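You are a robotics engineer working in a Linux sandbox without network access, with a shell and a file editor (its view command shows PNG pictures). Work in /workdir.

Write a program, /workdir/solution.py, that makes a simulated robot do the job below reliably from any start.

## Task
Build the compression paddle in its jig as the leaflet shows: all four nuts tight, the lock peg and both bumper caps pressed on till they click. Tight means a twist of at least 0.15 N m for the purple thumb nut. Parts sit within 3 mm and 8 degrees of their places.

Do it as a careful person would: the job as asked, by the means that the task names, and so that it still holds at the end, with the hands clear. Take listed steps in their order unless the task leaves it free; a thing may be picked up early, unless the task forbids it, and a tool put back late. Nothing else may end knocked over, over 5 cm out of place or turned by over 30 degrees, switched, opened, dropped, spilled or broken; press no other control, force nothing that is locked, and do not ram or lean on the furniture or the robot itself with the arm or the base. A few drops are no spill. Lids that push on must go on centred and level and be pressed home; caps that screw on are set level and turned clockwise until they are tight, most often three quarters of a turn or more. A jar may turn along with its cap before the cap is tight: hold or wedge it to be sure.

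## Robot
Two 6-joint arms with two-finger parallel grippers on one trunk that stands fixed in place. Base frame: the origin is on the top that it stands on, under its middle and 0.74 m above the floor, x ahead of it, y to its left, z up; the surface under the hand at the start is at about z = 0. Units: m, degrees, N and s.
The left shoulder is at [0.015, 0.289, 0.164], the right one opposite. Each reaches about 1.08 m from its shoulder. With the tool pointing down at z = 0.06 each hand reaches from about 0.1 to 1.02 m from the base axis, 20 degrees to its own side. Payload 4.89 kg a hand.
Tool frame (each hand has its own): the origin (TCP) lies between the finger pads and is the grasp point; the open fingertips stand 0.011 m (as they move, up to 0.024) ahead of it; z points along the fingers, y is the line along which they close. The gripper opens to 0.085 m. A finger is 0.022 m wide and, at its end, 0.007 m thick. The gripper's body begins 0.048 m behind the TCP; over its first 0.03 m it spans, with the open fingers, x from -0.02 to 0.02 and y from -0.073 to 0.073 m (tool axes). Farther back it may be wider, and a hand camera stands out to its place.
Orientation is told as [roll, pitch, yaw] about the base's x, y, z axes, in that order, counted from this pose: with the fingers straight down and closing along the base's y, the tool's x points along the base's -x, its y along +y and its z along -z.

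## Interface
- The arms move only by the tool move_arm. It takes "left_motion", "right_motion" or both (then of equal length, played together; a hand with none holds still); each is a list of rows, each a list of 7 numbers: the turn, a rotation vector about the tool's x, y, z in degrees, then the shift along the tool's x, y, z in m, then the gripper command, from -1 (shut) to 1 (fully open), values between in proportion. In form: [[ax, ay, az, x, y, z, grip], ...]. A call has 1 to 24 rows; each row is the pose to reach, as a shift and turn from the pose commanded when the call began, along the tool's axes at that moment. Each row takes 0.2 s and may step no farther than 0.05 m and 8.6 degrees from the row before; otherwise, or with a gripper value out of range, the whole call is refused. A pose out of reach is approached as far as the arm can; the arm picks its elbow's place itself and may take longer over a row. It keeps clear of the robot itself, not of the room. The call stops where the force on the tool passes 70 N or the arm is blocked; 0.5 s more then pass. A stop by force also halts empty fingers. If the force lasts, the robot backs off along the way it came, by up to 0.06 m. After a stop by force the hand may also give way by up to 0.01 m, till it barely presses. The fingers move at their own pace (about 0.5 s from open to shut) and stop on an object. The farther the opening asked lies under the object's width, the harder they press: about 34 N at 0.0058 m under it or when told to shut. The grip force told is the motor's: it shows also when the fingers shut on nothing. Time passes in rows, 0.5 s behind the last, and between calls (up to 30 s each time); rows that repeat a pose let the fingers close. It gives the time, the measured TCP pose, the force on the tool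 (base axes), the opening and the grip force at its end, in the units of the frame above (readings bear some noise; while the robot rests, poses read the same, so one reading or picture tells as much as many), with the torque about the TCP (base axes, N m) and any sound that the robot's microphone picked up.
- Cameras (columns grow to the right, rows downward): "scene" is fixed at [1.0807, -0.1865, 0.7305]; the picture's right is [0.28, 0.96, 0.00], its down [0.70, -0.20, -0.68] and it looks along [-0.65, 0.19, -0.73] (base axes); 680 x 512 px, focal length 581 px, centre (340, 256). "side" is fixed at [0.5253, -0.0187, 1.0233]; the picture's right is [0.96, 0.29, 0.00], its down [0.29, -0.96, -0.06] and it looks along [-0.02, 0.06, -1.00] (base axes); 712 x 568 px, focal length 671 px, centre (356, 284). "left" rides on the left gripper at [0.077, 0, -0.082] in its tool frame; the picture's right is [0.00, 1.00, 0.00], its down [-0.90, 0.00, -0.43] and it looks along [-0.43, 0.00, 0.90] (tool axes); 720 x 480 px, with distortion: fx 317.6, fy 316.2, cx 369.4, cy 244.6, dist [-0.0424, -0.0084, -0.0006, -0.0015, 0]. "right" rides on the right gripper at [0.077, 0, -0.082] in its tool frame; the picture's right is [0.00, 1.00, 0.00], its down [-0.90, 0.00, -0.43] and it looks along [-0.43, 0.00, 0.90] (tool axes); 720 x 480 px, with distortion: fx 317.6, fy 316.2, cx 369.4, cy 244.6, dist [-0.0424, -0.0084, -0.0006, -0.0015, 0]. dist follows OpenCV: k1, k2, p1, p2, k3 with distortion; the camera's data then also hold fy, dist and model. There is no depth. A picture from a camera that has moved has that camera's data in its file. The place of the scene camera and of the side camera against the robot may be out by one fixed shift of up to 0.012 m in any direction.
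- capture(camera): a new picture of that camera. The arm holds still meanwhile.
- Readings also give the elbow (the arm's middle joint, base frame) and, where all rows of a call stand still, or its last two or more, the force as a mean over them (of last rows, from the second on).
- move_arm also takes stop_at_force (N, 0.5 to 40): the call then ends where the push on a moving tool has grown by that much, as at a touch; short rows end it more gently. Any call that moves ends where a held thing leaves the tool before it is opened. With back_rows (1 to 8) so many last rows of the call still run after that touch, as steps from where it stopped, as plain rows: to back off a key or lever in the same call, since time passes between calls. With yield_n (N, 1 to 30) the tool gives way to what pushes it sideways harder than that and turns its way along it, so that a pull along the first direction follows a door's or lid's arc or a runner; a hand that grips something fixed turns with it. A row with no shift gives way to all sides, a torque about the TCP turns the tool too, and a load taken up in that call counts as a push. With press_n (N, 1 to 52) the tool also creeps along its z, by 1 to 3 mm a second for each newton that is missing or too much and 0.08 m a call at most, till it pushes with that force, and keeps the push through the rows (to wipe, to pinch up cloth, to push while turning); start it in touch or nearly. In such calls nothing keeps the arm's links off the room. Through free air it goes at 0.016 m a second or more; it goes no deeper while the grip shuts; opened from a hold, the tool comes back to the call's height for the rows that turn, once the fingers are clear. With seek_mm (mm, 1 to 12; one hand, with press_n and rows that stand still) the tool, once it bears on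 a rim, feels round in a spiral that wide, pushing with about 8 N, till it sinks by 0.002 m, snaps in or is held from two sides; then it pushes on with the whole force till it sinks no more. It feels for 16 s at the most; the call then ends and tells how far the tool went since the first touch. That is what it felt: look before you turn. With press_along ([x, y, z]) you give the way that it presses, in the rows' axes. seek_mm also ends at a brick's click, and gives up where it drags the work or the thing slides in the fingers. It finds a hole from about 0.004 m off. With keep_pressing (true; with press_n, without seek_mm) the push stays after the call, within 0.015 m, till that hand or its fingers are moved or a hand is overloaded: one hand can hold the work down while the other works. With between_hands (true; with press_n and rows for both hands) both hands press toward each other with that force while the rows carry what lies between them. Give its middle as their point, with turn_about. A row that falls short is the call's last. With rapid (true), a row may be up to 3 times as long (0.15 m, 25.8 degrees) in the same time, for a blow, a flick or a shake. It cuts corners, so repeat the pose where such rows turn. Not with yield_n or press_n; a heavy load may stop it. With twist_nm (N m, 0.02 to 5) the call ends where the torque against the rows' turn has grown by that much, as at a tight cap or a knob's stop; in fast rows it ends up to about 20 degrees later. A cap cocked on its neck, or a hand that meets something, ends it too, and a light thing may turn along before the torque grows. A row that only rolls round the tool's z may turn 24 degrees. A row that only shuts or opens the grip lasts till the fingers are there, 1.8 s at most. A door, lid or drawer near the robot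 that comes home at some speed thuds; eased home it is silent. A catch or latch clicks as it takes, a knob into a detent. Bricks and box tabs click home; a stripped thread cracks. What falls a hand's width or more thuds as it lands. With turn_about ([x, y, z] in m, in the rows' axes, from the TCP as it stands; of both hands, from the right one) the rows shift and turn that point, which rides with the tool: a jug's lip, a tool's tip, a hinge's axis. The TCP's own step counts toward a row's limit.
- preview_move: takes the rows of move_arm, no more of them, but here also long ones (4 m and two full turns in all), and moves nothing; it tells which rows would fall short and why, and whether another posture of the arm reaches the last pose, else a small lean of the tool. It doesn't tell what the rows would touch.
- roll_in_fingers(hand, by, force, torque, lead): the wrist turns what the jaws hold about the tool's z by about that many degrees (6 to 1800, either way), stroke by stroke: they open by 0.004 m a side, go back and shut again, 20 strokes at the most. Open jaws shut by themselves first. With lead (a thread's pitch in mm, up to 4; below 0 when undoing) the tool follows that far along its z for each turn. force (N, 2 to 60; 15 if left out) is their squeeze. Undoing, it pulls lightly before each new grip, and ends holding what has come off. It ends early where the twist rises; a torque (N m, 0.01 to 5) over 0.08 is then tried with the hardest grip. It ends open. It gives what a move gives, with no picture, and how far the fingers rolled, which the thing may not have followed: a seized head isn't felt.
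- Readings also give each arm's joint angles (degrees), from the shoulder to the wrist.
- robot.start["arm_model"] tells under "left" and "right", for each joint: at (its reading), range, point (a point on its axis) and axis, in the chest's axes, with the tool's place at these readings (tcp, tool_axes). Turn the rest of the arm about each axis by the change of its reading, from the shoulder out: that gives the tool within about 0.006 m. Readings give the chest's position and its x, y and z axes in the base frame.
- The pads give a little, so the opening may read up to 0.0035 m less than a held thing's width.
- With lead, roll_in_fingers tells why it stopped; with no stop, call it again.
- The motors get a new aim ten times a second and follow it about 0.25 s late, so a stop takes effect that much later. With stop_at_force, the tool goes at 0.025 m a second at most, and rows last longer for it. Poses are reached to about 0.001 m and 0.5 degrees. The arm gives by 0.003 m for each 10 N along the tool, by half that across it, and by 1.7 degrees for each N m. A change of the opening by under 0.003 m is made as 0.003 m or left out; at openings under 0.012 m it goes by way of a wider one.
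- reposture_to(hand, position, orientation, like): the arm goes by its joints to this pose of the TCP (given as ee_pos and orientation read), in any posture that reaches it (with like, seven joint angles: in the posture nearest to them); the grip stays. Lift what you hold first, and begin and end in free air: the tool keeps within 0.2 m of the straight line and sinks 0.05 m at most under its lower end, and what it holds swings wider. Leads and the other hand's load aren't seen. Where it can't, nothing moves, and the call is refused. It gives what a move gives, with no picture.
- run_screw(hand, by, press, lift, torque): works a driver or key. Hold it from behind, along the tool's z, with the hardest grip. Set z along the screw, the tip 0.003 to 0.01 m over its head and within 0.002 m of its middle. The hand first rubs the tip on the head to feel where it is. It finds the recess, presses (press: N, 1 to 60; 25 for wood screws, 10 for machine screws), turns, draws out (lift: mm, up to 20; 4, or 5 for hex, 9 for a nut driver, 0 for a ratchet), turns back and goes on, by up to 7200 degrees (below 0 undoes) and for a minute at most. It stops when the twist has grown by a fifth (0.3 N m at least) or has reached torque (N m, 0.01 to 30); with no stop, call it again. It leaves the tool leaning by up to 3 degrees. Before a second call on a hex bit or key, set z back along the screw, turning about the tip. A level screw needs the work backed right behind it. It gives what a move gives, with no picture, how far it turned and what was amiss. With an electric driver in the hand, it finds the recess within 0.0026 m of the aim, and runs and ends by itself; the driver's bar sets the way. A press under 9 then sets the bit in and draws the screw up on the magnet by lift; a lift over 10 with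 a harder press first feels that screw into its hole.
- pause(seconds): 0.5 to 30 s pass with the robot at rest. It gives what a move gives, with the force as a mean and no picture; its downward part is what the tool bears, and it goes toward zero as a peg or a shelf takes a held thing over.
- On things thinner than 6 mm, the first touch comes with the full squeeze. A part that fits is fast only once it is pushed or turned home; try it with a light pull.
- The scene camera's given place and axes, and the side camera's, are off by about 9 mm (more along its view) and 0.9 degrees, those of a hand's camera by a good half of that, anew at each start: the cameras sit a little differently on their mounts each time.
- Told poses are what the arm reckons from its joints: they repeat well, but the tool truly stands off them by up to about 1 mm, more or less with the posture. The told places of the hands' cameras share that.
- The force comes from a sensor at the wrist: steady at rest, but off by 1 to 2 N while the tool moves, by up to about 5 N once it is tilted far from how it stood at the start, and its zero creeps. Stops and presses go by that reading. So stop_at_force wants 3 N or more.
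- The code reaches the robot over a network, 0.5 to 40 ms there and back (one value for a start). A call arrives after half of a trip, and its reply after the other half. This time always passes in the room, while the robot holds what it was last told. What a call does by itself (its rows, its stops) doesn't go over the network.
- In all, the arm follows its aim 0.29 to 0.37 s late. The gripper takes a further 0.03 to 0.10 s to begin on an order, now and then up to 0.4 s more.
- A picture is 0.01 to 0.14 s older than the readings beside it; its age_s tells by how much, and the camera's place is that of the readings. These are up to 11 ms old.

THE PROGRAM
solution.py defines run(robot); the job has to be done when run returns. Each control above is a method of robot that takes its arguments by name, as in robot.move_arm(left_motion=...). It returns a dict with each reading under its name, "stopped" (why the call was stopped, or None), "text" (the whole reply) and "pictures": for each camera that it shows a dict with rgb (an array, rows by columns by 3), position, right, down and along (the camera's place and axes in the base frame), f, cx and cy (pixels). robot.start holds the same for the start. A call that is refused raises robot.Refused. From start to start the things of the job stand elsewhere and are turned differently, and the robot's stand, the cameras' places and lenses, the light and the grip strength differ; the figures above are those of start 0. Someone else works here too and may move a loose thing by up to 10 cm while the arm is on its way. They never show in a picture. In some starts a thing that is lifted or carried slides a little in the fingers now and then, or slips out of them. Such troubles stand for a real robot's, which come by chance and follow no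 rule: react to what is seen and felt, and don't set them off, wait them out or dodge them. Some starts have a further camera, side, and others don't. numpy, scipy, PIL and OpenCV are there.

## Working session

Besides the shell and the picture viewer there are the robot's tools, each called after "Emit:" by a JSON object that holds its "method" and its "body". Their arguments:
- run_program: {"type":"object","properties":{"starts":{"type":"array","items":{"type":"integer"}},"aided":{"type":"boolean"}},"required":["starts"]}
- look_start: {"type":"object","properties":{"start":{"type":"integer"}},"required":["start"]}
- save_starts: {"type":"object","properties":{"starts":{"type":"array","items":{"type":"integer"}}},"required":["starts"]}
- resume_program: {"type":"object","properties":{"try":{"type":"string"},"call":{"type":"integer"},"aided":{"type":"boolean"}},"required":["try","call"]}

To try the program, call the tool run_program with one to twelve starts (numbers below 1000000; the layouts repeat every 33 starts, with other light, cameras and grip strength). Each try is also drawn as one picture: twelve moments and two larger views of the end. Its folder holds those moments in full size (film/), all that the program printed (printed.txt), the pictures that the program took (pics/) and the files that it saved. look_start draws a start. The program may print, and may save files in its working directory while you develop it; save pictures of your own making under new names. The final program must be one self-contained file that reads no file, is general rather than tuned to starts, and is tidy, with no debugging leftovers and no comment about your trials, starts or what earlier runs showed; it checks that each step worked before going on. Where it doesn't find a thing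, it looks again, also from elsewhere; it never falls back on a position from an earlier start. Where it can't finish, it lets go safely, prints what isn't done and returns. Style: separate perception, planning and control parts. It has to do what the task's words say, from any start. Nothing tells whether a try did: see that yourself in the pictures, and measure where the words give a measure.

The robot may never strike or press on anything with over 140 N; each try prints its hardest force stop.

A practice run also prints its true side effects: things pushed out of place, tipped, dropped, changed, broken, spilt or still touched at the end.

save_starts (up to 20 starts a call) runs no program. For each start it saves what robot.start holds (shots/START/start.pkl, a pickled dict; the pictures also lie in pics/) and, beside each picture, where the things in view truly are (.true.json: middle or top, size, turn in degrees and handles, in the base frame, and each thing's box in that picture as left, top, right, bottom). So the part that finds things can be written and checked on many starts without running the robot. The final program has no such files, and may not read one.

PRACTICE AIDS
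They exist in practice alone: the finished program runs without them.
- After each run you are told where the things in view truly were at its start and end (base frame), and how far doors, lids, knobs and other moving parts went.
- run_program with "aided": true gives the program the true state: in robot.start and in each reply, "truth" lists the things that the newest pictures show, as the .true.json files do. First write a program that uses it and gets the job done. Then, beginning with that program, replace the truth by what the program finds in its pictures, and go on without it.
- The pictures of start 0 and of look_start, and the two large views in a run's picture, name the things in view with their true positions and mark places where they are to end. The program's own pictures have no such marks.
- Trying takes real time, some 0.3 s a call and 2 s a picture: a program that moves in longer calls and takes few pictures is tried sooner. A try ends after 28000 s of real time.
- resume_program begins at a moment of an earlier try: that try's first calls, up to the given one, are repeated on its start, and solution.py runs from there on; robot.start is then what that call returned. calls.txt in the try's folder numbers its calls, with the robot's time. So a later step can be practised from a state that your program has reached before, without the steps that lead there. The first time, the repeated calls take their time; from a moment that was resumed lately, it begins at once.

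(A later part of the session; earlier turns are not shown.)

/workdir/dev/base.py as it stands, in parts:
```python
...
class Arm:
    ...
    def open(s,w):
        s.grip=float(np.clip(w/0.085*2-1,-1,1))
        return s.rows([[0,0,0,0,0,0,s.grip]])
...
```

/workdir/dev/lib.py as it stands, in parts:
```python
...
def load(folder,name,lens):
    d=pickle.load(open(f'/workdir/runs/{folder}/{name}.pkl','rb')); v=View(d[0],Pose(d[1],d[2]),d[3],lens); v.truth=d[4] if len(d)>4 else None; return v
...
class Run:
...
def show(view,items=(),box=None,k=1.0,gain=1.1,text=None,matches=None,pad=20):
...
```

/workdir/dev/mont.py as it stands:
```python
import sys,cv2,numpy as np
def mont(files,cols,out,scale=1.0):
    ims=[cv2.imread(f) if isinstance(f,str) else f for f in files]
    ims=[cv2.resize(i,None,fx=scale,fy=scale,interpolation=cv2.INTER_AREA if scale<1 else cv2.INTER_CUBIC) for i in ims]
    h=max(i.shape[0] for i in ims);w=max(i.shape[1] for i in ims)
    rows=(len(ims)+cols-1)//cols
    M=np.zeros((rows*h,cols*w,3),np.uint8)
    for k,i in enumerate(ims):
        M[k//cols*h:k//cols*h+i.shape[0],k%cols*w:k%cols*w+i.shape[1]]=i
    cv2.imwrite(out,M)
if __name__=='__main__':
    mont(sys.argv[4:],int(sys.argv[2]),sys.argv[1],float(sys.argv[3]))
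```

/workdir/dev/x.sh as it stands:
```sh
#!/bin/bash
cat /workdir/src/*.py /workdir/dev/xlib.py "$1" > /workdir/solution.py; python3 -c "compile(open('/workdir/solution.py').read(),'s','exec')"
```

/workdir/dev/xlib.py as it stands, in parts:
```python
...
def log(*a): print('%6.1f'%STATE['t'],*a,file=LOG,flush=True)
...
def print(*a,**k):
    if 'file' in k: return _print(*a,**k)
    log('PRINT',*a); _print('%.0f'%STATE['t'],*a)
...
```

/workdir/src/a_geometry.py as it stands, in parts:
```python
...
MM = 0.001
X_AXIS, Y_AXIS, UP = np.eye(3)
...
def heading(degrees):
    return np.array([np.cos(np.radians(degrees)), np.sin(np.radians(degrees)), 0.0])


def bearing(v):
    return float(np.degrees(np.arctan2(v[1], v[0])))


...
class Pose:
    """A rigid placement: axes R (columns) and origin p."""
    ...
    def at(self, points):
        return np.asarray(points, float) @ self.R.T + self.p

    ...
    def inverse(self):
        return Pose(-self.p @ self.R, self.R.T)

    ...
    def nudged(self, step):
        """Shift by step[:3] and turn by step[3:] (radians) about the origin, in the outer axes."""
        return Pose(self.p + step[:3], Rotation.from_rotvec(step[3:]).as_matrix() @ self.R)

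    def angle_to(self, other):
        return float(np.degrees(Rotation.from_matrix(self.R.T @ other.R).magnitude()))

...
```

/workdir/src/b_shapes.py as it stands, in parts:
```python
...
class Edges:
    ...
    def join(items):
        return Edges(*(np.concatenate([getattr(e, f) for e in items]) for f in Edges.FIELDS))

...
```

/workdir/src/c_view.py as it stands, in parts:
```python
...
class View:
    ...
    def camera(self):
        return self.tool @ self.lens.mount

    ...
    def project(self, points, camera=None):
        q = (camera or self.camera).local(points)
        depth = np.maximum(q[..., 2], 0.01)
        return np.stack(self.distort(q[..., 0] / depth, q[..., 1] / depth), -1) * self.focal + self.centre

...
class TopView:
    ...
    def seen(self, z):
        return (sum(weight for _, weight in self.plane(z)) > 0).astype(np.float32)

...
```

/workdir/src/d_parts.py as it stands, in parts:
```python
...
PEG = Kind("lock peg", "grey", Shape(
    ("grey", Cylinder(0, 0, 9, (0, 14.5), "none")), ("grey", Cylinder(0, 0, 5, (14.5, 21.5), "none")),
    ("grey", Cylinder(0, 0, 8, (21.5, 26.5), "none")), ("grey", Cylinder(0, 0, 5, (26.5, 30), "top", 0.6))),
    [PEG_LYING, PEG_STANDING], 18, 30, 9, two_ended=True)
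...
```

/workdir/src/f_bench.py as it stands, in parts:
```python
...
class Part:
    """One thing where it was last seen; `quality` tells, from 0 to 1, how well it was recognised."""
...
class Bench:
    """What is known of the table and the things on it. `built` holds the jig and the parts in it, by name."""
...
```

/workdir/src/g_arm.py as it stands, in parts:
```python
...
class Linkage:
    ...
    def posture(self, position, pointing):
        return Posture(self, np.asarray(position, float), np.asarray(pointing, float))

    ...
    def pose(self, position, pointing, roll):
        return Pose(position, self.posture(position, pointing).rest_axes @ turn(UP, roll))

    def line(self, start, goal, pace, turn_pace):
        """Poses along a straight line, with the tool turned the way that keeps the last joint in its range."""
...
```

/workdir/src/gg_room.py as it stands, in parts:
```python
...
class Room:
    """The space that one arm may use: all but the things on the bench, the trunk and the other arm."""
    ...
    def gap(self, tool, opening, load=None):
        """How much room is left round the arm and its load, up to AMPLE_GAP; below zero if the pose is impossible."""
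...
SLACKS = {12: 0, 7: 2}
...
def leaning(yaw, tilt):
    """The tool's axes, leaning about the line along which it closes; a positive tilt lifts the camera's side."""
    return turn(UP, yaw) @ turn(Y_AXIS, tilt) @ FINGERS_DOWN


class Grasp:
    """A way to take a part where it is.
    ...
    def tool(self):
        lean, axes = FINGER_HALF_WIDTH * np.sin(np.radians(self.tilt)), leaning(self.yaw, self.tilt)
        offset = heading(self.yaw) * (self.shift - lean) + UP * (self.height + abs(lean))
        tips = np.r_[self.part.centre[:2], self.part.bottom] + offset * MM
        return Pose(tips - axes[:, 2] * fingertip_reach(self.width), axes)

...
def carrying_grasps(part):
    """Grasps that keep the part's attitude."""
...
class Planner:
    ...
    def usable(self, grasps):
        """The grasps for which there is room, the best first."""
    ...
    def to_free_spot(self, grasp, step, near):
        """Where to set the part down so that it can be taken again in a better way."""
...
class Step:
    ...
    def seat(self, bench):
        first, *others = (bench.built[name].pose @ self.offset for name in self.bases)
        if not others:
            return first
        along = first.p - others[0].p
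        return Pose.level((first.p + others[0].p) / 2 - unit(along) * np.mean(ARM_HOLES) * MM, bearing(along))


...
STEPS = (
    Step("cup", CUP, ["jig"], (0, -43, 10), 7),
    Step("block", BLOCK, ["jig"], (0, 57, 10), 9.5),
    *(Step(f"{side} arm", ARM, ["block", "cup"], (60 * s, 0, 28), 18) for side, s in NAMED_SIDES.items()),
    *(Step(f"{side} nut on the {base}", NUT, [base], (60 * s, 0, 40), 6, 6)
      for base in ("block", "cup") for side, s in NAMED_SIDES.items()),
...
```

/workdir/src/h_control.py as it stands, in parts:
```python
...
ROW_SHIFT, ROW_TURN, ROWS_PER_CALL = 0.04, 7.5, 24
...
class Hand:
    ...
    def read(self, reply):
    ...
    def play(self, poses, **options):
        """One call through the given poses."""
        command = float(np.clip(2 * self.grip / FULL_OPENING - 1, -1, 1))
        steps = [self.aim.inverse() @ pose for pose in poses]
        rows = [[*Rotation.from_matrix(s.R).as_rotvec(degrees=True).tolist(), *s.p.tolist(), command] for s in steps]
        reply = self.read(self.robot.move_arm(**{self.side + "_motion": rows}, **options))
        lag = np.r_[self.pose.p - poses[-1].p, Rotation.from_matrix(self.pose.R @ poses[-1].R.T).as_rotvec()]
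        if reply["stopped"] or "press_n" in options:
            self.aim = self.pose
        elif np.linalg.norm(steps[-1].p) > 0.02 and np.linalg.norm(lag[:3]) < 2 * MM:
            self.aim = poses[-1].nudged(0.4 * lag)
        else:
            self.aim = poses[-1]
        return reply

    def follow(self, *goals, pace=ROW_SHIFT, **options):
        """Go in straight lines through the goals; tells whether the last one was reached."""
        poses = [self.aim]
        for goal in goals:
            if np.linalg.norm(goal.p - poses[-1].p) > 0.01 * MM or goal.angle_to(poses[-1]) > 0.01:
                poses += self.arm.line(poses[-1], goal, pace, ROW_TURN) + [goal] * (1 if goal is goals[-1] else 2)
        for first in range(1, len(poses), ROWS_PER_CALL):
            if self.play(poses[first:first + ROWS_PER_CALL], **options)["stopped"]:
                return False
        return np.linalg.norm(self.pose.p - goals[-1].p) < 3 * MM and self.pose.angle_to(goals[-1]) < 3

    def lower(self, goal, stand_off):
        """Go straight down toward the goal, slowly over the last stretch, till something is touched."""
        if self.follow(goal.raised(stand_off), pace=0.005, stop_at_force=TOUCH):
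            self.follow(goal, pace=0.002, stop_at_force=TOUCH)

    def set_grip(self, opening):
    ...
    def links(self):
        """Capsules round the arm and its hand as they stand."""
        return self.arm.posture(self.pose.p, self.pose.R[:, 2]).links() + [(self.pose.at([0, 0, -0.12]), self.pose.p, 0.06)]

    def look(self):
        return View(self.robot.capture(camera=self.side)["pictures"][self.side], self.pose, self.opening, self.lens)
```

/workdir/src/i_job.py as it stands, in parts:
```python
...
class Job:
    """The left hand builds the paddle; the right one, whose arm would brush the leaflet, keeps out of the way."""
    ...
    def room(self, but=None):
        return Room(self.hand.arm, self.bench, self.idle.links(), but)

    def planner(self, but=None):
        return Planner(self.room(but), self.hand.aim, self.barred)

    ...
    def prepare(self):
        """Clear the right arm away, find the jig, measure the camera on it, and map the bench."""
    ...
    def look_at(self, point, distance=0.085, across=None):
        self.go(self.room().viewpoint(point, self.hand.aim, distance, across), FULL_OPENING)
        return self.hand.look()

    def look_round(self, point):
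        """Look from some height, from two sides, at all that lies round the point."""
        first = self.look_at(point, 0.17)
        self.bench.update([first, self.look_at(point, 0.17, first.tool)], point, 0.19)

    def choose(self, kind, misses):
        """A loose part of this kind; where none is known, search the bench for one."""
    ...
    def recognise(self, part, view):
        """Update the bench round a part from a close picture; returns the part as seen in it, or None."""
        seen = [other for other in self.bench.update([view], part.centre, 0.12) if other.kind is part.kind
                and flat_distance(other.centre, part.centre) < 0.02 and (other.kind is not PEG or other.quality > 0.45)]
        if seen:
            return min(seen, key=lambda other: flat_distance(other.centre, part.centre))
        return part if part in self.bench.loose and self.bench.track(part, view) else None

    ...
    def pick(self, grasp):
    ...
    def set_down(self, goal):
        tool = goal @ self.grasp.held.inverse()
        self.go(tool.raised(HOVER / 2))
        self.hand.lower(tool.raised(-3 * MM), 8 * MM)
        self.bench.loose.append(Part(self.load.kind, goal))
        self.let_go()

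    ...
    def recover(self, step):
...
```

```bash
cd /workdir && f(){ awk -v a=$2 -v b=$3 '$1+0>=a && $1+0<=b' runs/014_start$1/log.txt | cut -c1-200 | grep -v "guarded\|  look\|sharpen"; }; echo S1; f 1 60 125; echo ...;  f 1 1050 1100 | grep -v refit| head -20; echo S5; f 5 1020 1130 | grep -v refit; echo S7; f 7 95 160;  f 7 815 840 | grep -v refit | head
```

```text
S1
  64.5  pick cup [109.4  61.6  18.1] t0 q0.66 | true-est [ 0.6 -0.6] z-0.1 tilt 0 yaw179 tilt-15 h14.0 s0.0 open85 tip0 roll130
  72.5   in hand: d [-0.2  0.1  0.3] ang 0.7 share 0.71 n157 TRUE in tool [ 0.4 -0.  -0.1] tilt 0
  74.3  held w77.2 g19
  78.1   in hand: d [ 0.9 -0.1  3.7] ang 3.2 share 0.76 n167 TRUE in tool [2.5 0.1 7.8] tilt 3
  78.1   refit jig d [-0.  0.  0.] 0.1 deg share 0.95 n104  true-est [ 0.2 -0.3] z-0.0 tilt 0
  81.6    ~ left [310.2 -36.6  42.4] F [-0.6 -0.2  0.3] M [  4. -10.   4.] w77.2 g18 stopped in row 7 (left hand): TOUCH
  81.6   lowered, off goal [ 0.3 -0.6  6.4] F [-0.6 -0.2  0.3]
  83.8   in hand: d [-0.3 -0.  -0.1] ang 0.0 share 0.18 n40 TRUE in tool [0.7 0.8 2.3] tilt 0
  83.8   refit jig d [-0.1 -0.1  0. ] -0.1 deg share 0.94 n103  true-est [ 0.3 -0.2] z-0.0 tilt 0
  87.0    ~ left [309.6 -35.8  42.6] F [-1.1 -0.3  1.4] M [  6. -16.   3.] w77.2 g19 stopped in row 6 (left hand): TOUCH
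  87.0   lowered, off goal [-0.2  0.2  6.6] F [-1.1 -0.3  1.4]
  89.2   in hand: d [ 0.2  0.  -0.2] ang 0.4 share 0.18 n39 TRUE in tool [1.3 0.5 2.3] tilt 0
  89.2   refit jig d [0.1 0.2 0. ] 0.1 deg share 0.94 n101  true-est [ 0.2 -0.4] z-0.0 tilt 0
  92.4    ~ left [310.3 -35.4  42.4] F [ 0.  -1.   0.1] M [13.  0. -3.] w77.2 g19 stopped in row 6 (left hand): TOUCH
  92.4   lowered, off goal [0.4 0.4 6.4] F [ 0.  -1.   0.1]
  93.5 PRINT cup: the part does not go in
  93.5  set_down at [152.8  59.4   4. ] tilt 0
 100.5    ~ left [153.4  59.9  36.6] F [ 0.1 -0.5  0.7] M [11. -5.  0.] w77.2 g17 stopped in row 3 (left hand): TOUCH
 100.5   lowered, off goal [0.3 0.2 6.6] F [ 0.1 -0.5  0.7]
 110.5  pick cup [153.1  60.1  17.9] t0 q0.85 | true-est [ 0.9 -0.1] z0.1 tilt 0 yaw179 tilt0 h14.0 s0.0 open85 tip0 roll127
 118.2   in hand: d [ 0.5  0.  -0.2] ang 0.3 share 0.97 n211 TRUE in tool [ 1.5 -0.2 -0.6] tilt 0
 120.1  held w80.1 g19
 123.1   in hand: d [ 0.5 -0.  -0.5] ang 0.0 share 0.91 n198 TRUE in tool [-0.1  0.4 -0.1] tilt 0
 123.1   refit jig d [ 0.1 -0.1  0. ] -0.1 deg share 1.00 n162  true-est [ 0.1 -0.3] z-0.0 tilt 0
...
1059.6  pick lock peg [ 60.4 137.6  13. ] t90 q0.73 | true-est [ 0.6 -0.6] z-3.1 tilt 94 yaw156 tilt-30 h1.5 s-2.5 open30 tip90 roll159
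1066.5   in hand: d [-0.1 -0.1  0.1] ang 0.0 share 0.23 n12 TRUE in tool [2.7 0.4 2.5] tilt 94
1067.8    ~ left [ 68.8 134.1  87.5] F [0.3 0.5 0.8] M [-8. -6.  3.] w11.2 g0 stopped in row 4 (left hand): the held thing left the tool; the commanded pose is now the measured one
1067.8  held w11.2 g0
1067.8  set_down at [ 92.7 107.4   4. ] tilt 0
1075.8 PRINT lock peg: the part left the fingers
1089.4 PRINT lock peg: there is no room to take the part
1092.6 Traceback (most recent call last):
S5
1020.6   lowered, off goal [ 0.4 -0.6  1.6] F [-0.9  1.   4.8]
1028.1 STEP lock peg loose 3 call 247
1035.1  pick lock peg [158.5 231.2  13. ] t90 q0.82 | true-est [-0.5 -0.2] z-3.1 tilt 94 yaw330 tilt30 h2.0 s4.0 open42 tip0 roll3
1040.0   in hand: d [ 0. -0.  0.] ang 0.0 share 0.00 n0 TRUE in tool [-2.  -0.1  3.1] tilt 94
1041.4    ~ left [167.5 226.4  90.9] F [-0.2  0.8  0.3] M [-12. -13.  -3.] w21.3 g0 stopped in row 5 (left hand): the held thing left the tool; the commanded pose is now the measured one
1041.4  held w21.3 g0
1041.4  set_down at [190.1 135.3  12.9] tilt 90
1043.0 PRINT lock peg: the part left the fingers
1062.1  pick lock peg [157.3 232.2  13. ] t90 q0.82 | true-est [ 0.7 -0.2] z-3.1 tilt 94 yaw330 tilt15 h9.5 s0.0 open42 tip0 roll5
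1067.9   in hand: d [0. 0. 0.] ang 0.0 share 0.00 n0 TRUE in tool [-2.3  0.9  5.2] tilt 99
1068.9    ~ left [159.8 230.6  69. ] F [-0.6 -0.4 -0.3] M [  4. -14.  -7.] w23.7 g0 stopped in row 3 (left hand): the held thing left the tool; the commanded pose is now the measured one
1068.9  held w23.7 g0
1068.9  set_down at [190.1 135.3  12.9] tilt 90
1070.5 PRINT lock peg: the part left the fingers
1085.0  pick lock peg [157.1 232.7  13. ] t90 q0.77 | true-est [1.9 0.3] z-3.1 tilt 94 yaw336 tilt15 h9.5 s0.0 open42 tip0 roll1
1091.5   in hand: d [0. 0. 0.] ang 0.0 share 0.00 n0 TRUE in tool [-1.2 -0.   2.6] tilt 94
1093.4  held w30.3 g24
1093.4  set_down at [191.5 134.6  12.9] tilt 90
1098.4    ~ left [200.6 147.4  38.5] F [-0.2  0.4  1.4] M [-10. -18.  -1.] w30.3 g24 stopped in row 5 (left hand): TOUCH
1098.4   lowered, off goal [0.1 0.4 2.7] F [-0.2  0.4  1.4]
1107.2  pick lock peg [196.1 148.3  13. ] t90 q0.81 | true-est [0.9 0.7] z-2.1 tilt 94 yaw-120 tilt-30 h1.5 s-2.5 open30 tip90 roll116
1113.5   in hand: d [0. 0. 0.] ang 0.0 share 0.00 n0 TRUE in tool [2.2 0.5 1.5] tilt 94
1115.4    ~ left [200.5 156.1  92.1] F [ 0.7 -0.3 -0.5] M [ 0.  6. -4.] w10.8 g0 stopped in row 5 (left hand): the held thing left the tool; the commanded pose is now the measured one
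1115.4  held w10.8 g0
1115.4  set_down at [197.6 148.3   4. ] tilt 0
1119.5 PRINT lock peg: the part left the fingers
1128.2 PRINT not done: lock peg
S7
 100.2  pick block [ 503.5 -260.3   17.6] t0 q0.93 | true-est [-0.5  0.3] z0.4 tilt 0 yaw315 tilt0 h10.0 s0.0 open52 tip0 roll-2
 107.4   in hand: d [-0.2 -0.1  0.3] ang 0.3 share 1.00 n202 TRUE in tool [ 0.3 -0.4 -0.2] tilt 0
 109.2  held w40.1 g31
 111.9   in hand: d [0.5 0.  6.3] ang 0.2 share 1.00 n214 TRUE in tool [0.8 0.2 6.7] tilt 0
 111.9   refit jig d [0.2 0.2 0. ] -0.0 deg share 0.99 n525  true-est [-0.2  0.2] z-0.0 tilt 0
 115.4    ~ left [348.8 -61.5  49.1] F [-0.5  0.4 -1.8] M [-6. -7.  2.] w40.1 g30 stopped in row 7 (left hand): TOUCH
 115.4   lowered, off goal [-0.2  0.1  9.6] F [-0.5  0.4 -1.8]
 117.7   in hand: d [0.6 0.  6.2] ang 0.2 share 0.99 n211 TRUE in tool [-0.1 -0.2  5.9] tilt 0
 117.7   refit jig d [0.  0.1 0. ] -0.0 deg share 0.99 n528  true-est [-0.2  0.1] z-0.0 tilt 0
 121.2    ~ left [348.5 -61.8  49.1] F [-0.2  0.4 -2. ] M [-4. -3.  3.] w40.1 g30 stopped in row 7 (left hand): TOUCH
 121.2   lowered, off goal [-0.5 -0.3  9.6] F [-0.2  0.4 -2. ]
 123.4   in hand: d [0.5 0.  6.3] ang 0.2 share 0.93 n200 TRUE in tool [ 0.5 -0.5  7.2] tilt 1
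 123.4   refit jig d [ 0.  -0.1  0. ] 0.0 deg share 0.99 n531  true-est [-0.3  0.2] z-0.0 tilt 0
 126.7    ~ left [349.6 -61.7  49.4] F [-0.2  0.6 -2.2] M [-4. -1.  2.] w40.1 g30 stopped in row 6 (left hand): TOUCH
 126.7   lowered, off goal [ 0.6 -0.1  9.9] F [-0.2  0.6 -2.2]
 127.8 PRINT block: the part does not go in
 127.8  set_down at [185.3 122.8   4. ] tilt 0
 132.7    ~ left [185.6 122.6  42.9] F [-0.3  0.1 -1.7] M [ 0. -4.  1.] w40.1 g30 stopped in row 6 (left hand): TOUCH
 132.7   lowered, off goal [ 0.3 -0.2  9.4] F [-0.3  0.1 -1.7]
 143.0  pick block [185.4 122.6  17.8] t0 q0.98 | true-est [-0.4  0.4] z0.2 tilt 0 yaw315 tilt0 h10.0 s0.0 open52 tip0 roll2
 150.2   in hand: d [ 0.5 -0.   0.3] ang 0.0 share 1.00 n204 TRUE in tool [ 0.6 -0.2 -0.1] tilt 0
 152.0  held w40.1 g34
 154.7   in hand: d [ 0.2 -0.  -0.2] ang 0.0 share 0.99 n201 TRUE in tool [ 0.1 -0.3 -0.8] tilt 0
 154.7   refit jig d [-0.1  0.1  0. ] -0.0 deg share 0.99 n523  true-est [-0.1  0.1] z-0.0 tilt 0
 159.0    ~ left [349.  -61.9  42.7] F [-0.2  0.3 -2. ] M [-5. -4.  3.] w40.1 g34 stopped in row 10 (left hand): TOUCH
 159.0   lowered, off goal [ 0.1 -0.4  3.2] F [-0.2  0.3 -2. ]
 818.7 STEP right nut on the cup loose 6 call 209
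 827.1  pick nut [246.8 279.5  10.6] t0 q0.68 | true-est [-0.8 -0.5] z0.4 tilt 0 yaw60 tilt-15 h3.0 s0.0 open36 tip0 roll-79
 832.5    ~ left [245.3 276.7  39.2] F [ 0.  -0.1 -0.2] M [ 7. -2.  5.] w36.4 g0 left hand out of reach, approached as far as the arm can: row 12 (row 12: the arm would meet the robot's body; short by
 832.5 PRINT right nut on the cup: the fingers met something
 837.3 Traceback (most recent call last):
```

```bash
cd /workdir/dev && cat > t_v.py <<'E'
from lib import *
def crop(R,n,point,half=.03,size=380,items=(),gain=1.2):
    v=R[n]; c=v.project(np.array(point)); r=int(half*v.focal[0]/np.linalg.norm(v.camera.p-point))
    lo=np.clip(c-r,0,[720-2*r,480-2*r]).astype(int)
    return cv2.resize(show(v,items,box=(*lo,*(lo+2*r)),k=size,gain=gain,text=n),(size,size))
def grid(ims,cols,f='/tmp/a.png'):
    ims=ims+[ims[0]*0]*(-len(ims)%cols); cv2.imwrite(f,np.vstack([np.hstack(ims[i:i+cols]) for i in range(0,len(ims),cols)]))
if __name__=='__main__':
    R=Run('014_start0')
    grid([crop(R,75,(.624,-.004,.006)),crop(R,76,(.624,-.004,.006)),crop(R,78,(.543,.024,.012)),crop(R,79,(.543,.024,.012)),crop(R,88,(.34,-.017,.04),.05),crop(R,89,(.34,-.017,.04),.05),crop(R,69,(.68,-.129,.016)),crop(R,70,(.68,-.129,.016))],4)
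E
python3 t_v.py
```

```text
(no output)
```

View /tmp/a.png

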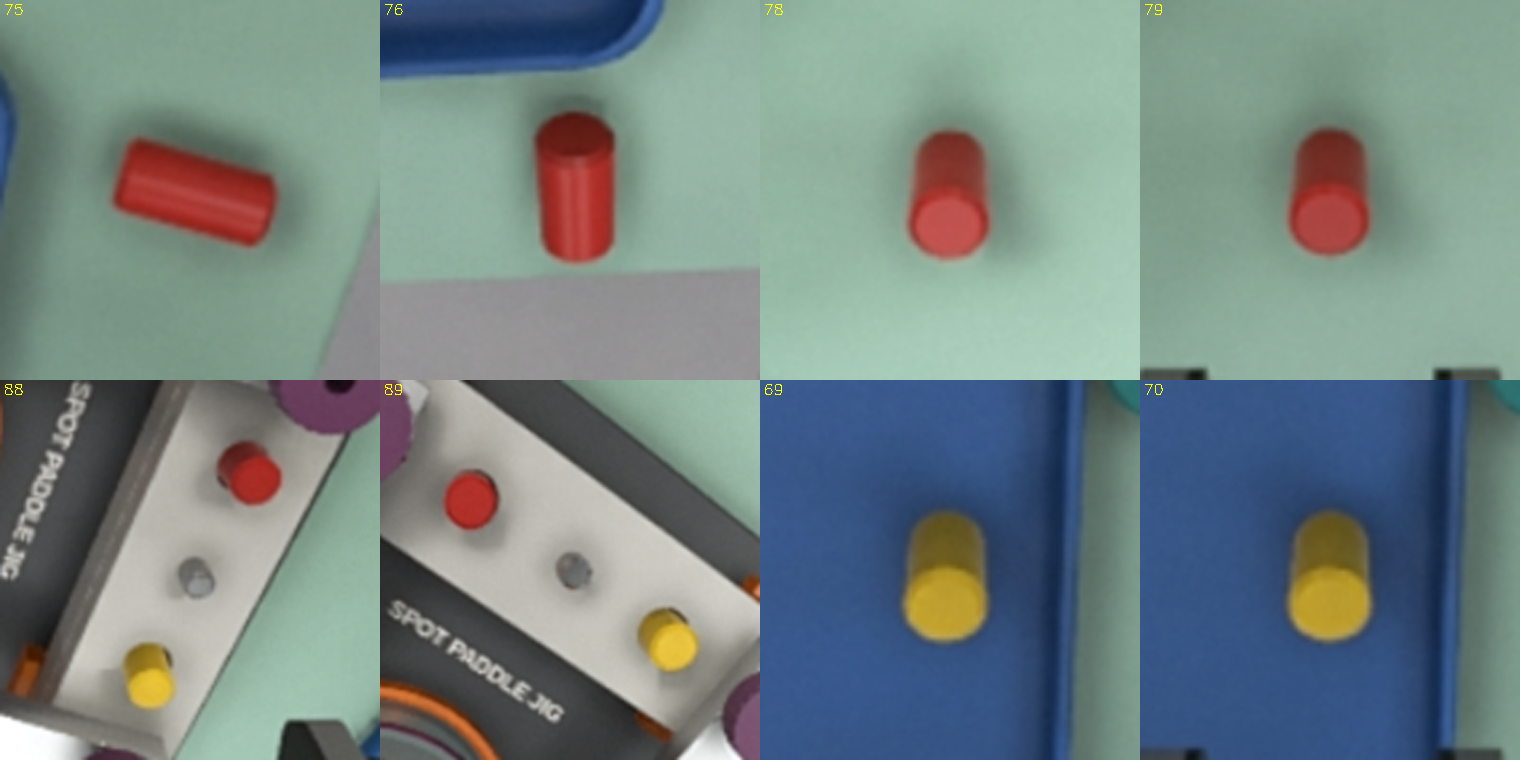

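```bash
cd /workdir && grep -h "fetch/pick" runs/014_start5/log.txt | tail -4; grep -h "fetch/pick" runs/014_start1/log.txt | tail -1; grep -h "in hand" runs/014_start5/log.txt | awk '{print $0}' | sed 's/.*TRUE in tool//' | tr '\n' ';'; grep -A3 "the arm would meet" runs/014_start7/log.txt | cut -c1-600 | head -8; cd dev; cat > t_v2.py <<'E'
from t_v import *
ims=[]
for f,k in(('014_start5',4),('014_start1',1),('014_start0',3)):
    R=Run(f); ns=[n for n,d in enumerate(R.S) if d['who'].endswith('pick')][-k:]
    for n in ns: ims.append(crop(R,n,R[n].tool.at([0,0,.018]),.03,450))
grid(ims,4)
E
python3 t_v2.py
```

```text
1040.0   look 80 fetch/pick
1067.9   look 85 fetch/pick
1091.5   look 90 fetch/pick
1113.5   look 93 fetch/pick
1066.5   look 81 fetch/pick
 [-0.3  1.1  0.1] tilt 0; [-0.2  0.3  0.1] tilt 0; [ 0.3  0.1 -1. ] tilt 0; [-0.6 -1.1 -0.6] tilt 0; [ 0.1 -0.7 -0.3] tilt 0; [-0.8  0.8 -0.3] tilt 0; [ 0.4 -0.5 -0.1] tilt 0; [-0.8  0.5 -0.3] tilt 0; [-0.9  0.6 -0.4] tilt 0; [-1.   0.  -0.1] tilt 1; [-0.6  0.3  0.4] tilt 0; [-1.  -0.5  0.1] tilt 0; [0.1 0.2 0.9] tilt 0; [-0.7 -0.4 -0.2] tilt 1; [-0.3  0.4 -0.3] tilt 0; [-0.6  0.2  0.6] tilt 0; [-0.5 -0.  -0.3] tilt 0; [-0.2 -0.4 -1. ] tilt 1; [ 0.1  0.  -1.2] tilt 1; [ 0.1  0.4 -1.3] tilt 0; [ 1.8 -0.6 -3.3] tilt 0; [-2.  -0.1  3.1] tilt 94; [-2.3  0.9  5.2] tilt 99; [-1.2 -0.   2.6] tilt 94; [2.2 0.5 1.5] tilt 94; 832.5    ~ left [245.3 276.7  39.2] F [ 0.  -0.1 -0.2] M [ 7. -2.  5.] w36.4 g0 left hand out of reach, approached as far as the arm can: row 12 (row 12: the arm would meet the robot's body; short by 0.006 m and 0.0 degrees)
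 832.5 PRINT right nut on the cup: the fingers met something
 837.3 Traceback (most recent call last):
  File "solution.py", line 1806, in do
```

View /tmp/a.png

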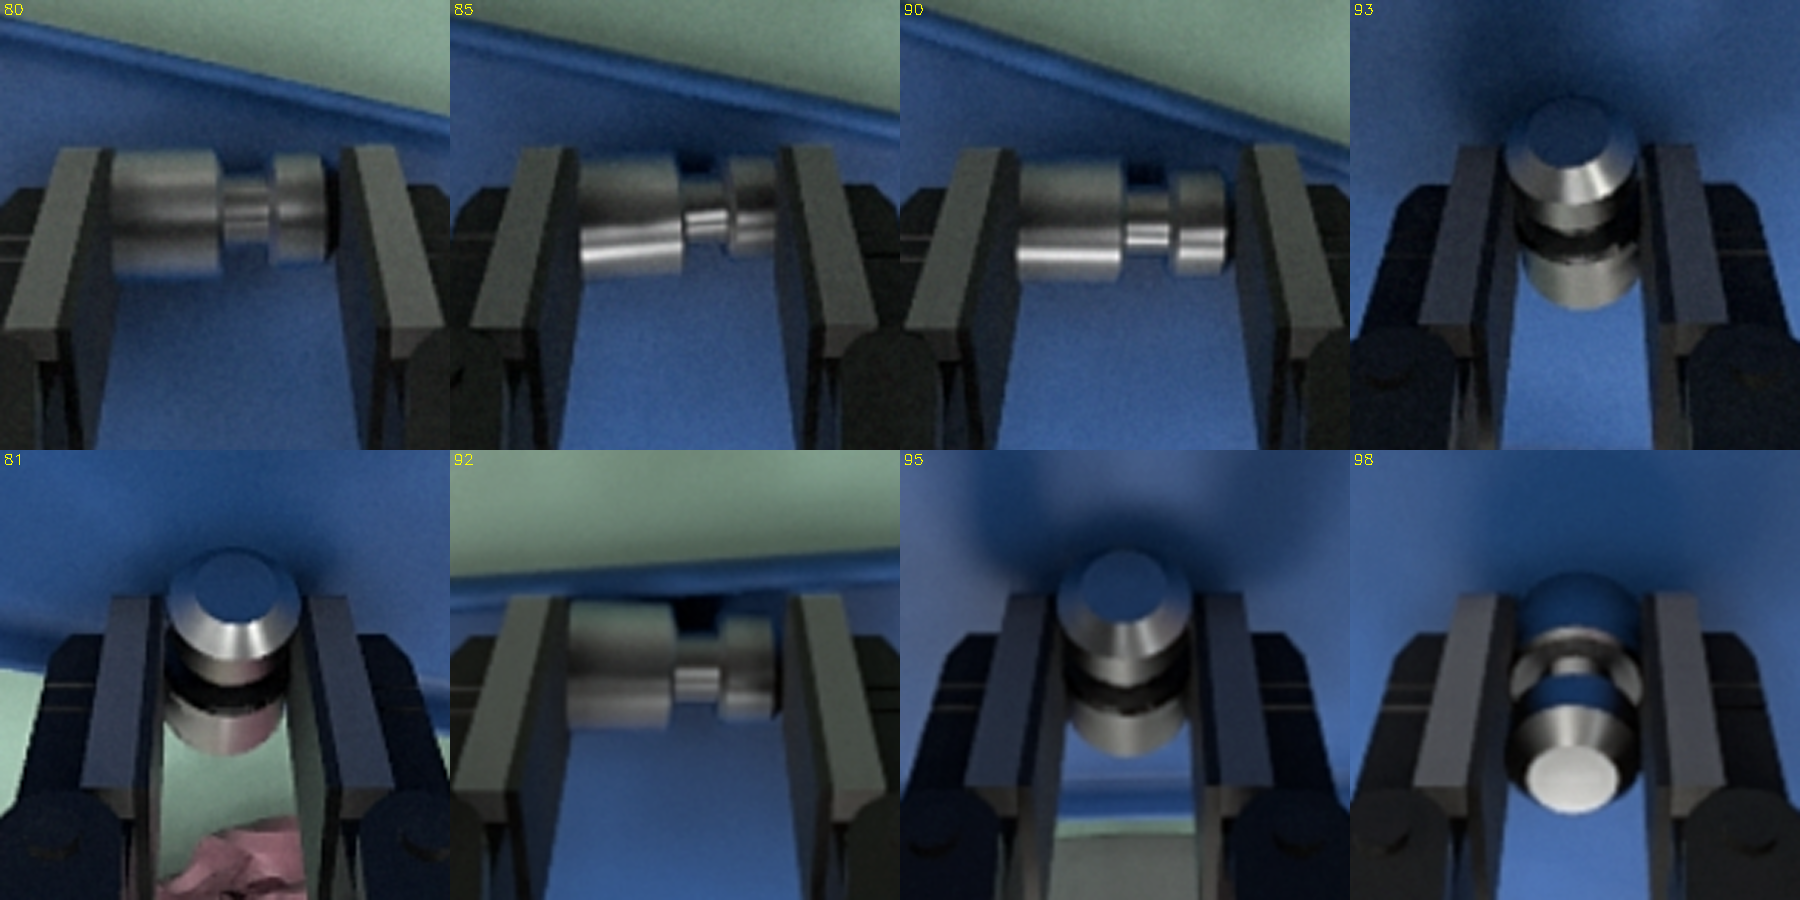

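```bash
cd /workdir/dev && python3 - <<'E'
import pickle,numpy as np
for s in (0,1,5,7):
    S=pickle.load(open(f'../runs/014_start{s}/shots.pkl','rb')); out=[]; last=None
    for d in S:
        for t in d['truth'] or []:
            if 'peg' in t['name']:
                c=np.array(t['centre'][:2])*1000
                if last is None or np.linalg.norm(c-last)>3: out.append('%.0fs(%d,%d)'%(d['t'],*c)); last=c
    print(s,' '.join(out))
E
sed -n '/^305 /,/^312 /p' ../runs/014_start0/calls.txt | head -3; grep -n "preview" e*.py | head -3
```

```text
0 7s(211,222) 602s(113,199) 1146s(145,134) 1174s(147,130) 1186s(340,-17)
1 6s(60,135) 1082s(51,66)
5 6s(156,232) 1040s(159,231) 1103s(197,149) 1125s(140,158)
7 8s(351,249)
305 1112.1 s move_arm
306 1114.7 s move_arm
307 1115.8 s move_arm
```

```bash
cd /workdir && python3 - <<'E'
p='src/h_control.py'; s=open(p).read()
old=s[s.index('        lag = np.r_[self.pose.p - poses[-1].p'):s.index('    def lower(self')]
new='''        lag = np.r_[self.pose.p - poses[-1].p, Rotation.from_matrix(self.pose.R @ poses[-1].R.T).as_rotvec()]
        if reply["stopped"] or not self.is_at(poses[-1]):
            self.aim = self.pose
        else:
            self.aim = poses[-1].nudged(0.4 * lag) if np.linalg.norm(steps[-1].p) > 0.02 else poses[-1]
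        return reply

    def is_at(self, pose):
        return np.linalg.norm(self.pose.p - pose.p) < 2 * MM and self.pose.angle_to(pose) < 2

    def follow(self, *goals, pace=ROW_SHIFT, **options):
        """Go in straight lines through the goals; tells whether the last one was reached."""
        for way in (goals, goals[-1:]):
            poses = [self.aim]
            for goal in way:
                if np.linalg.norm(goal.p - poses[-1].p) > 0.01 * MM or goal.angle_to(poses[-1]) > 0.01:
                    poses += self.arm.line(poses[-1], goal, pace, ROW_TURN) + [goal] * (1 if goal is goals[-1] else 2)
            for first in range(1, len(poses), ROWS_PER_CALL):
                if self.play(poses[first:first + ROWS_PER_CALL], **options)["stopped"]:
                    return False
            if self.is_at(goals[-1]) or options or np.linalg.norm(self.pose.p - goals[-1].p) > 0.02:
                break
        return self.is_at(goals[-1])

'''
s=s.replace(old,new); open(p,'w').write(s)
E
cat > dev/e9.py <<'E'

VAR=[(-30,-13.5),(-20,-13.0),(-30,-17.5)]
_tg=turning_grasps
def turning_grasps(part):
    if not part.lying: return _tg(part)
    tilt,shift=VAR[STATE['var']]; kind=part.kind
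    return [Grasp(part,cost,bearing(-part.pose.R[:,2]),tilt,1.5,15+shift,kind.width,slack,90) for slack,cost in SLACKS.items()]
def _run(robot):
    job=Job(robot); job.prepare(); step=[s for s in STEPS if s.kind is PEG][0]; hand=job.hand; B=job.bench
    for st in STEPS[:2]: B.built[st.name]=Part(st.kind,st.seat(B))
    # how near may the hand come to its own base
    for yaw,tilt in((60,-15),(60,0),(150,0),(240,0),(330,0),(330,15),(150,-15),(240,15)):
        out=[]
        for r in np.arange(.27,.14,-.01):
            g=Pose(hand.arm.base*(1,1,0)+heading(-38)*r+UP*.035,leaning(yaw,tilt)); ps=hand.arm.line(hand.aim,g,.2,40)
            rows=[[*Rotation.from_matrix(x.R).as_rotvec(degrees=True).tolist(),*x.p.tolist(),-0.15] for x in [hand.aim.inverse()@p for p in ps]]
            rep=robot.preview_move(left_motion=rows); room=Room(hand.arm,Bench(),job.idle.links()); po=hand.arm.posture(g.p,g.R[:,2])
            if r==.27 and yaw==60 and tilt==0: log({k:str(v)[:200] for k,v in rep.items()})
            if 'short' in rep['text']:
                log('yaw',yaw,'tilt',tilt,'r %.2f gap %.0f bend %.0f lean %.0f'%(r,room.gap(g,.036)*1000,po.bend,po.lean),rep['text'][:260].replace('\n',' ')); break
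    n=0
    for i in range(14):
        STATE['var']=n%3
        try:
            part=job.choose(PEG,[]); first=job.look_at(part.centre); seen=job.recognise(part,first)
            if seen is None:
                B.loose.remove(part); job.look_round(part.centre); continue
            pl=job.planner(seen); tr=None
            for g in islice(pl.usable(turning_grasps(seen)),4):
                if tr:=pl.to_free_spot(g,step,seen.centre): break
            if tr is None:
                for g in islice(pl.usable([g for g in carrying_grasps(seen) if g.height<3 and abs(g.tilt)<20]),4):
                    if tr:=pl.to_free_spot(g,step,seen.centre): break
            log('TRIAL',i,'var',STATE['var'],'tip',tr and tr.grasp.tip); n+=tr.grasp.tip==90
            job.pick(tr.grasp); hand.look(); job.set_down(tr.goal)
        except Setback as e:
            log('SETBACK',e); job.recover(step)
E
dev/x.sh dev/e9.py
```

```text
(no output)
```

Emit:
{"method": "run_program", "body": {"starts": [1,5,7], "aided": true}}

```text
start 1: the program crashed; ended at 63 s after 57 calls; force stops 0; side effects: none; picture: runs/015_start1/film.png
truly, at the start (base frame, m): black paddle jig middle [0.333, -0.073, 0.018], turned -148.0 degrees; grey carrier block middle [0.469, -0.288, 0.027], turned 131.0 degrees; clear spot cup middle [0.11, 0.061, 0.027], turned 134.0 degrees; silver side arm middle [0.514, -0.23, 0.014], turned -139.0 degrees; red coding pin middle [0.596, -0.144, 0.016], turned 50.0 degrees; silver side arm middle [0.558, -0.192, 0.014], turned -139.0 degrees; yellow coding pin middle [0.425, 0.057, 0.012], turned 37.0 degrees; purple thumb nut middle [0.232, 0.089, 0.011], turned 134.0 degrees; purple thumb nut middle [0.17, 0.158, 0.011], turned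 158.0 degrees; purple thumb nut middle [0.281, 0.136, 0.011], turned 134.0 degrees; purple thumb nut middle [0.247, 0.209, 0.011], turned -104.0 degrees; teal bumper cap middle [0.709, -0.28, 0.007], turned -131.0 degrees; teal bumper cap middle [0.631, -0.128, 0.011], turned -162.0 degrees; steel lock peg middle [0.06, 0.135, 0.013], turned -26.0 degrees; paddle leaflet middle [0.163, -0.247, 0.133], turned 135.0 degrees; paddle arm tray middle [0.543, -0.224, 0.006], turned 131.0 degrees
truly, at the end (base frame, m): black paddle jig middle [0.333, -0.073, 0.018], turned -148.0 degrees; grey carrier block middle [0.469, -0.288, 0.027], turned 131.0 degrees; clear spot cup middle [0.11, 0.061, 0.027], turned 134.0 degrees; silver side arm middle [0.514, -0.23, 0.014], turned -139.0 degrees; red coding pin middle [0.596, -0.144, 0.016], turned 50.0 degrees; silver side arm middle [0.558, -0.192, 0.014], turned -139.0 degrees; yellow coding pin middle [0.425, 0.057, 0.012], turned 37.0 degrees; purple thumb nut middle [0.232, 0.089, 0.011], turned 134.0 degrees; purple thumb nut middle [0.17, 0.158, 0.011], turned 158.0 degrees; purple thumb nut middle [0.281, 0.136, 0.011], turned 134.0 degrees; purple thumb nut middle [0.247, 0.209, 0.011], turned -104.0 degrees; teal bumper cap middle [0.709, -0.28, 0.007], turned -131.0 degrees; teal bumper cap middle [0.631, -0.128, 0.011], turned -162.0 degrees; steel lock peg middle [0.06, 0.135, 0.013], turned -26.0 degrees; paddle cup tray middle [0.168, 0.119, 0.006], turned 134.0 degrees; pink patient top middle [-0.149, 0.138, 0.044], its own corners (two of the hem, then the upper outer ends) [[-0.221, 0.199, 0.004], [-0.128, 0.145, 0.002], [-0.297, 0.104, 0.012], [-0.155, 0.23, 0.001]], the middle of its top edge [-0.093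, 0.037, 0.004], 12% lying open
Traceback (most recent call last):
  File "solution.py", line 1922, in run
    try: _run(Counting(robot))
         ~~~~^^^^^^^^^^^^^^^^^
  File "solution.py", line 1957, in _run
    log('TRIAL',i,'var',STATE['var'],'tip',tr and tr.grasp.tip); n+=tr.grasp.tip==90
                                                                    ^^^^^^^^
AttributeError: 'NoneType' object has no attribute 'grasp'

start 5: the program crashed; ended at 61 s after 58 calls; force stops 0; side effects: none; picture: runs/015_start5/film.png
truly, at the start (base frame, m): black paddle jig middle [0.354, -0.056, 0.018], turned 135.0 degrees; grey carrier block middle [0.455, -0.3, 0.027], turned 132.0 degrees; clear spot cup middle [0.116, 0.053, 0.027], turned 137.0 degrees; silver side arm middle [0.498, -0.241, 0.014], turned -138.0 degrees; red coding pin middle [0.397, 0.091, 0.012], turned -91.0 degrees; silver side arm middle [0.541, -0.202, 0.014], turned -138.0 degrees; yellow coding pin middle [0.611, -0.188, 0.016], turned 37.0 degrees; purple thumb nut middle [0.237, 0.086, 0.011], turned 137.0 degrees; purple thumb nut middle [0.133, 0.13, 0.011], turned -41.0 degrees; purple thumb nut middle [0.284, 0.136, 0.011], turned 137.0 degrees; purple thumb nut middle [0.21, 0.243, 0.011], turned -13.0 degrees; teal bumper cap middle [0.697, -0.171, 0.007], turned -114.0 degrees; teal bumper cap middle [0.511, -0.012, 0.007], turned 59.0 degrees; steel lock peg middle [0.156, 0.232, 0.013], turned 60.0 degrees; paddle leaflet middle [0.175, -0.261, 0.133], turned 134.0 degrees; paddle arm tray middle [0.527, -0.235, 0.006], turned 132.0 degrees
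truly, at the end (base frame, m): black paddle jig middle [0.354, -0.056, 0.018], turned 135.0 degrees; grey carrier block middle [0.455, -0.3, 0.027], turned 132.0 degrees; clear spot cup middle [0.116, 0.053, 0.027], turned 137.0 degrees; silver side arm middle [0.498, -0.241, 0.014], turned -138.0 degrees; red coding pin middle [0.397, 0.091, 0.012], turned -91.0 degrees; silver side arm middle [0.541, -0.202, 0.014], turned -138.0 degrees; yellow coding pin middle [0.611, -0.188, 0.016], turned 37.0 degrees; purple thumb nut middle [0.237, 0.086, 0.011], turned 137.0 degrees; purple thumb nut middle [0.133, 0.13, 0.011], turned -41.0 degrees; purple thumb nut middle [0.284, 0.136, 0.011], turned 137.0 degrees; purple thumb nut middle [0.21, 0.243, 0.011], turned -13.0 degrees; teal bumper cap middle [0.697, -0.171, 0.007], turned -114.0 degrees; teal bumper cap middle [0.511, -0.012, 0.007], turned 59.0 degrees; steel lock peg middle [0.156, 0.232, 0.013], turned 60.0 degrees; paddle cup tray middle [0.172, 0.113, 0.006], turned 137.0 degrees; pink patient top middle [-0.149, 0.138, 0.044], its own corners (two of the hem, then the upper outer ends) [[-0.221, 0.199, 0.004], [-0.128, 0.144, 0.002], [-0.297, 0.104, 0.012], [-0.155, 0.23, 0.001]], the middle of its top edge [-0.093, 0.037, 0.004], 12% lying open
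Traceback (most recent call last):
  File "solution.py", line 1922, in run
    try: _run(Counting(robot))
         ~~~~^^^^^^^^^^^^^^^^^
  File "solution.py", line 1957, in _run
    log('TRIAL',i,'var',STATE['var'],'tip',tr and tr.grasp.tip); n+=tr.grasp.tip==90
                                                                    ^^^^^^^^
AttributeError: 'NoneType' object has no attribute 'grasp'

start 7: the program ran to its end; ended at 737 s after 324 calls; force stops 0; side effects: none; picture: runs/015_start7/film.png
truly, at the start (base frame, m): black paddle jig middle [0.389, -0.021, 0.018], turned 135.0 degrees; grey carrier block middle [0.503, -0.26, 0.027], turned 135.0 degrees; clear spot cup middle [0.128, 0.131, 0.027], turned 156.0 degrees; silver side arm middle [0.544, -0.199, 0.014], turned -135.0 degrees; red coding pin middle [0.477, 0.073, 0.012], turned -72.0 degrees; silver side arm middle [0.585, -0.158, 0.014], turned -135.0 degrees; yellow coding pin middle [0.595, -0.088, 0.016], turned -6.0 degrees; purple thumb nut middle [0.273, 0.12, 0.011], turned 131.0 degrees; purple thumb nut middle [0.246, 0.279, 0.011], turned -12.0 degrees; purple thumb nut middle [0.324, 0.165, 0.011], turned 131.0 degrees; purple thumb nut middle [0.301, 0.24, 0.011], turned -70.0 degrees; teal bumper cap middle [0.709, -0.315, 0.007], turned -142.0 degrees; teal bumper cap middle [0.459, 0.147, 0.007], turned -66.0 degrees; steel lock peg middle [0.351, 0.249, 0.009], turned 122.0 degrees; paddle arm tray middle [0.573, -0.191, 0.006], turned 135.0 degrees; paddle leaflet middle [0.22, -0.237, 0.133], turned 134.0 degrees
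truly, at the end (base frame, m): black paddle jig middle [0.389, -0.021, 0.018], turned 135.0 degrees; grey carrier block middle [0.503, -0.26, 0.027], turned 135.0 degrees; clear spot cup middle [0.128, 0.131, 0.027], turned 156.0 degrees; silver side arm middle [0.544, -0.199, 0.014], turned -135.0 degrees; red coding pin middle [0.477, 0.073, 0.012], turned -72.0 degrees; silver side arm middle [0.585, -0.158, 0.014], turned -135.0 degrees; yellow coding pin middle [0.595, -0.088, 0.016], turned -6.0 degrees; purple thumb nut middle [0.273, 0.12, 0.011], turned 131.0 degrees; purple thumb nut middle [0.246, 0.279, 0.011], turned -12.0 degrees; purple thumb nut middle [0.324, 0.165, 0.011], turned 131.0 degrees; purple thumb nut middle [0.301, 0.24, 0.011], turned -70.0 degrees; teal bumper cap middle [0.709, -0.315, 0.007], turned -142.0 degrees; teal bumper cap middle [0.459, 0.147, 0.007], turned -66.0 degrees; steel lock peg middle [0.351, 0.249, 0.009], turned 122.0 degrees; pink patient top middle [-0.114, 0.174, 0.044], its own corners (two of the hem, then the upper outer ends) [[-0.186, 0.234, 0.004], [-0.093, 0.18, 0.002], [-0.262, 0.139, 0.012], [-0.12, 0.265, 0.001]], the middle of its top edge [-0.058, 0.073, 0.004], 12% lying open; paddle cup tray middle [0.211, 0.153, 0.006], turned 131.0 degrees
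```

```bash
cd /workdir; grep -h "yaw .* tilt .* r 0\|{'" runs/015_start7/log.txt | cut -c1-420; grep "TRIAL\|pick lock\|held\|SETBACK\|lowered" runs/015_start7/log.txt | cut -c1-175
```

```text
  41.9 yaw 60 tilt -15 r 0.27 gap 20 bend 155 lean -11 left hand would fall short: row 6, 7 (row 6: joint 6 at its end (1 is at the shoulder); short by 0.02 m and 139.0 degrees; another posture of the arm reaches the last pose)
  41.9 {'stopped': 'None', 'text': 'left hand would fall short: row 6, 7 (row 6: joint 6 at its end (1 is at the shoulder); short by 0.02 m and 144.0 degrees; another posture of the arm reaches the last pose)', 'left hand would fall short': 'row 6, 7 (row 6: joint 6 at its end (1 is at the shoulder); short by 0.02 m and 144.0 degrees; another posture of the arm reaches the last pose)', 'truth': "[{'name': 'black padd
  41.9 yaw 60 tilt 0 r 0.27 gap 20 bend 156 lean -17 left hand would fall short: row 6, 7 (row 6: joint 6 at its end (1 is at the shoulder); short by 0.02 m and 144.0 degrees; another posture of the arm reaches the last pose)
  41.9 yaw 150 tilt 0 r 0.27 gap 20 bend 156 lean -17 left hand would fall short: row 6, 7, 8, 9, 10 (row 6: joint 6 at its end (1 is at the shoulder); short by 0.015 m and 147.0 degrees; another posture of the arm reaches the last pose)
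  41.9 yaw 240 tilt 0 r 0.24 gap 20 bend 159 lean -26 left hand would fall short: row 3 (row 3: the arm would meet the robot's body; short by 0.003 m and 1.0 degrees; no clear posture reaches the last pose from here; it does with the tool turned by [8.0, 13.0, 0.0] degrees about the base axes)
  41.9 yaw 330 tilt 0 r 0.24 gap 20 bend 159 lean -26 left hand would fall short: row 5 (row 5: the arm would meet the robot's body; short by 0.003 m and 2.0 degrees; no clear posture reaches the last pose from here; it does with the tool turned by [-13.0, 8.0, 0.0] degrees about the base axes)
  41.9 yaw 330 tilt 15 r 0.16 gap -24 bend 159 lean -35 left hand would fall short: row 6 (row 6: the arm would meet the robot's body; short by 0.006 m and 3.0 degrees; no clear posture reaches the last pose from here; it does with the tool turned by [-4.0, 14.0, 3.0] degrees about the base axes)
  41.9 yaw 150 tilt -15 r 0.27 gap 20 bend 146 lean -7 left hand would fall short: row 5, 6, 7, 8, 9 (row 5: joint 6 at its end (1 is at the shoulder); short by 0.017 m and 160.0 degrees; another posture of the arm reaches the last pose)
  41.9 yaw 240 tilt 15 r 0.23 gap 20 bend 160 lean -20 left hand would fall short: row 3 (row 3: the arm would meet the robot's body; short by 0.007 m and 2.0 degrees; no clear posture reaches the last pose from here; it does with the tool turned by [7.0, 13.0, 4.0] degrees about the base axes)
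  73.2 SETBACK there is no clear way
 126.2 SETBACK the arm did not get there
 176.0 SETBACK the arm did not get there
 225.8 SETBACK the arm did not get there
 277.6 SETBACK the arm did not get there
 328.9 SETBACK the arm did not get there
 379.4 SETBACK the arm did not get there
 431.1 SETBACK the arm did not get there
 480.5 SETBACK the arm did not get there
 530.5 SETBACK the arm did not get there
 578.7 SETBACK the arm did not get there
 629.2 SETBACK the arm did not get there
 679.8 SETBACK the arm did not get there
 731.4 SETBACK the arm did not get there
```

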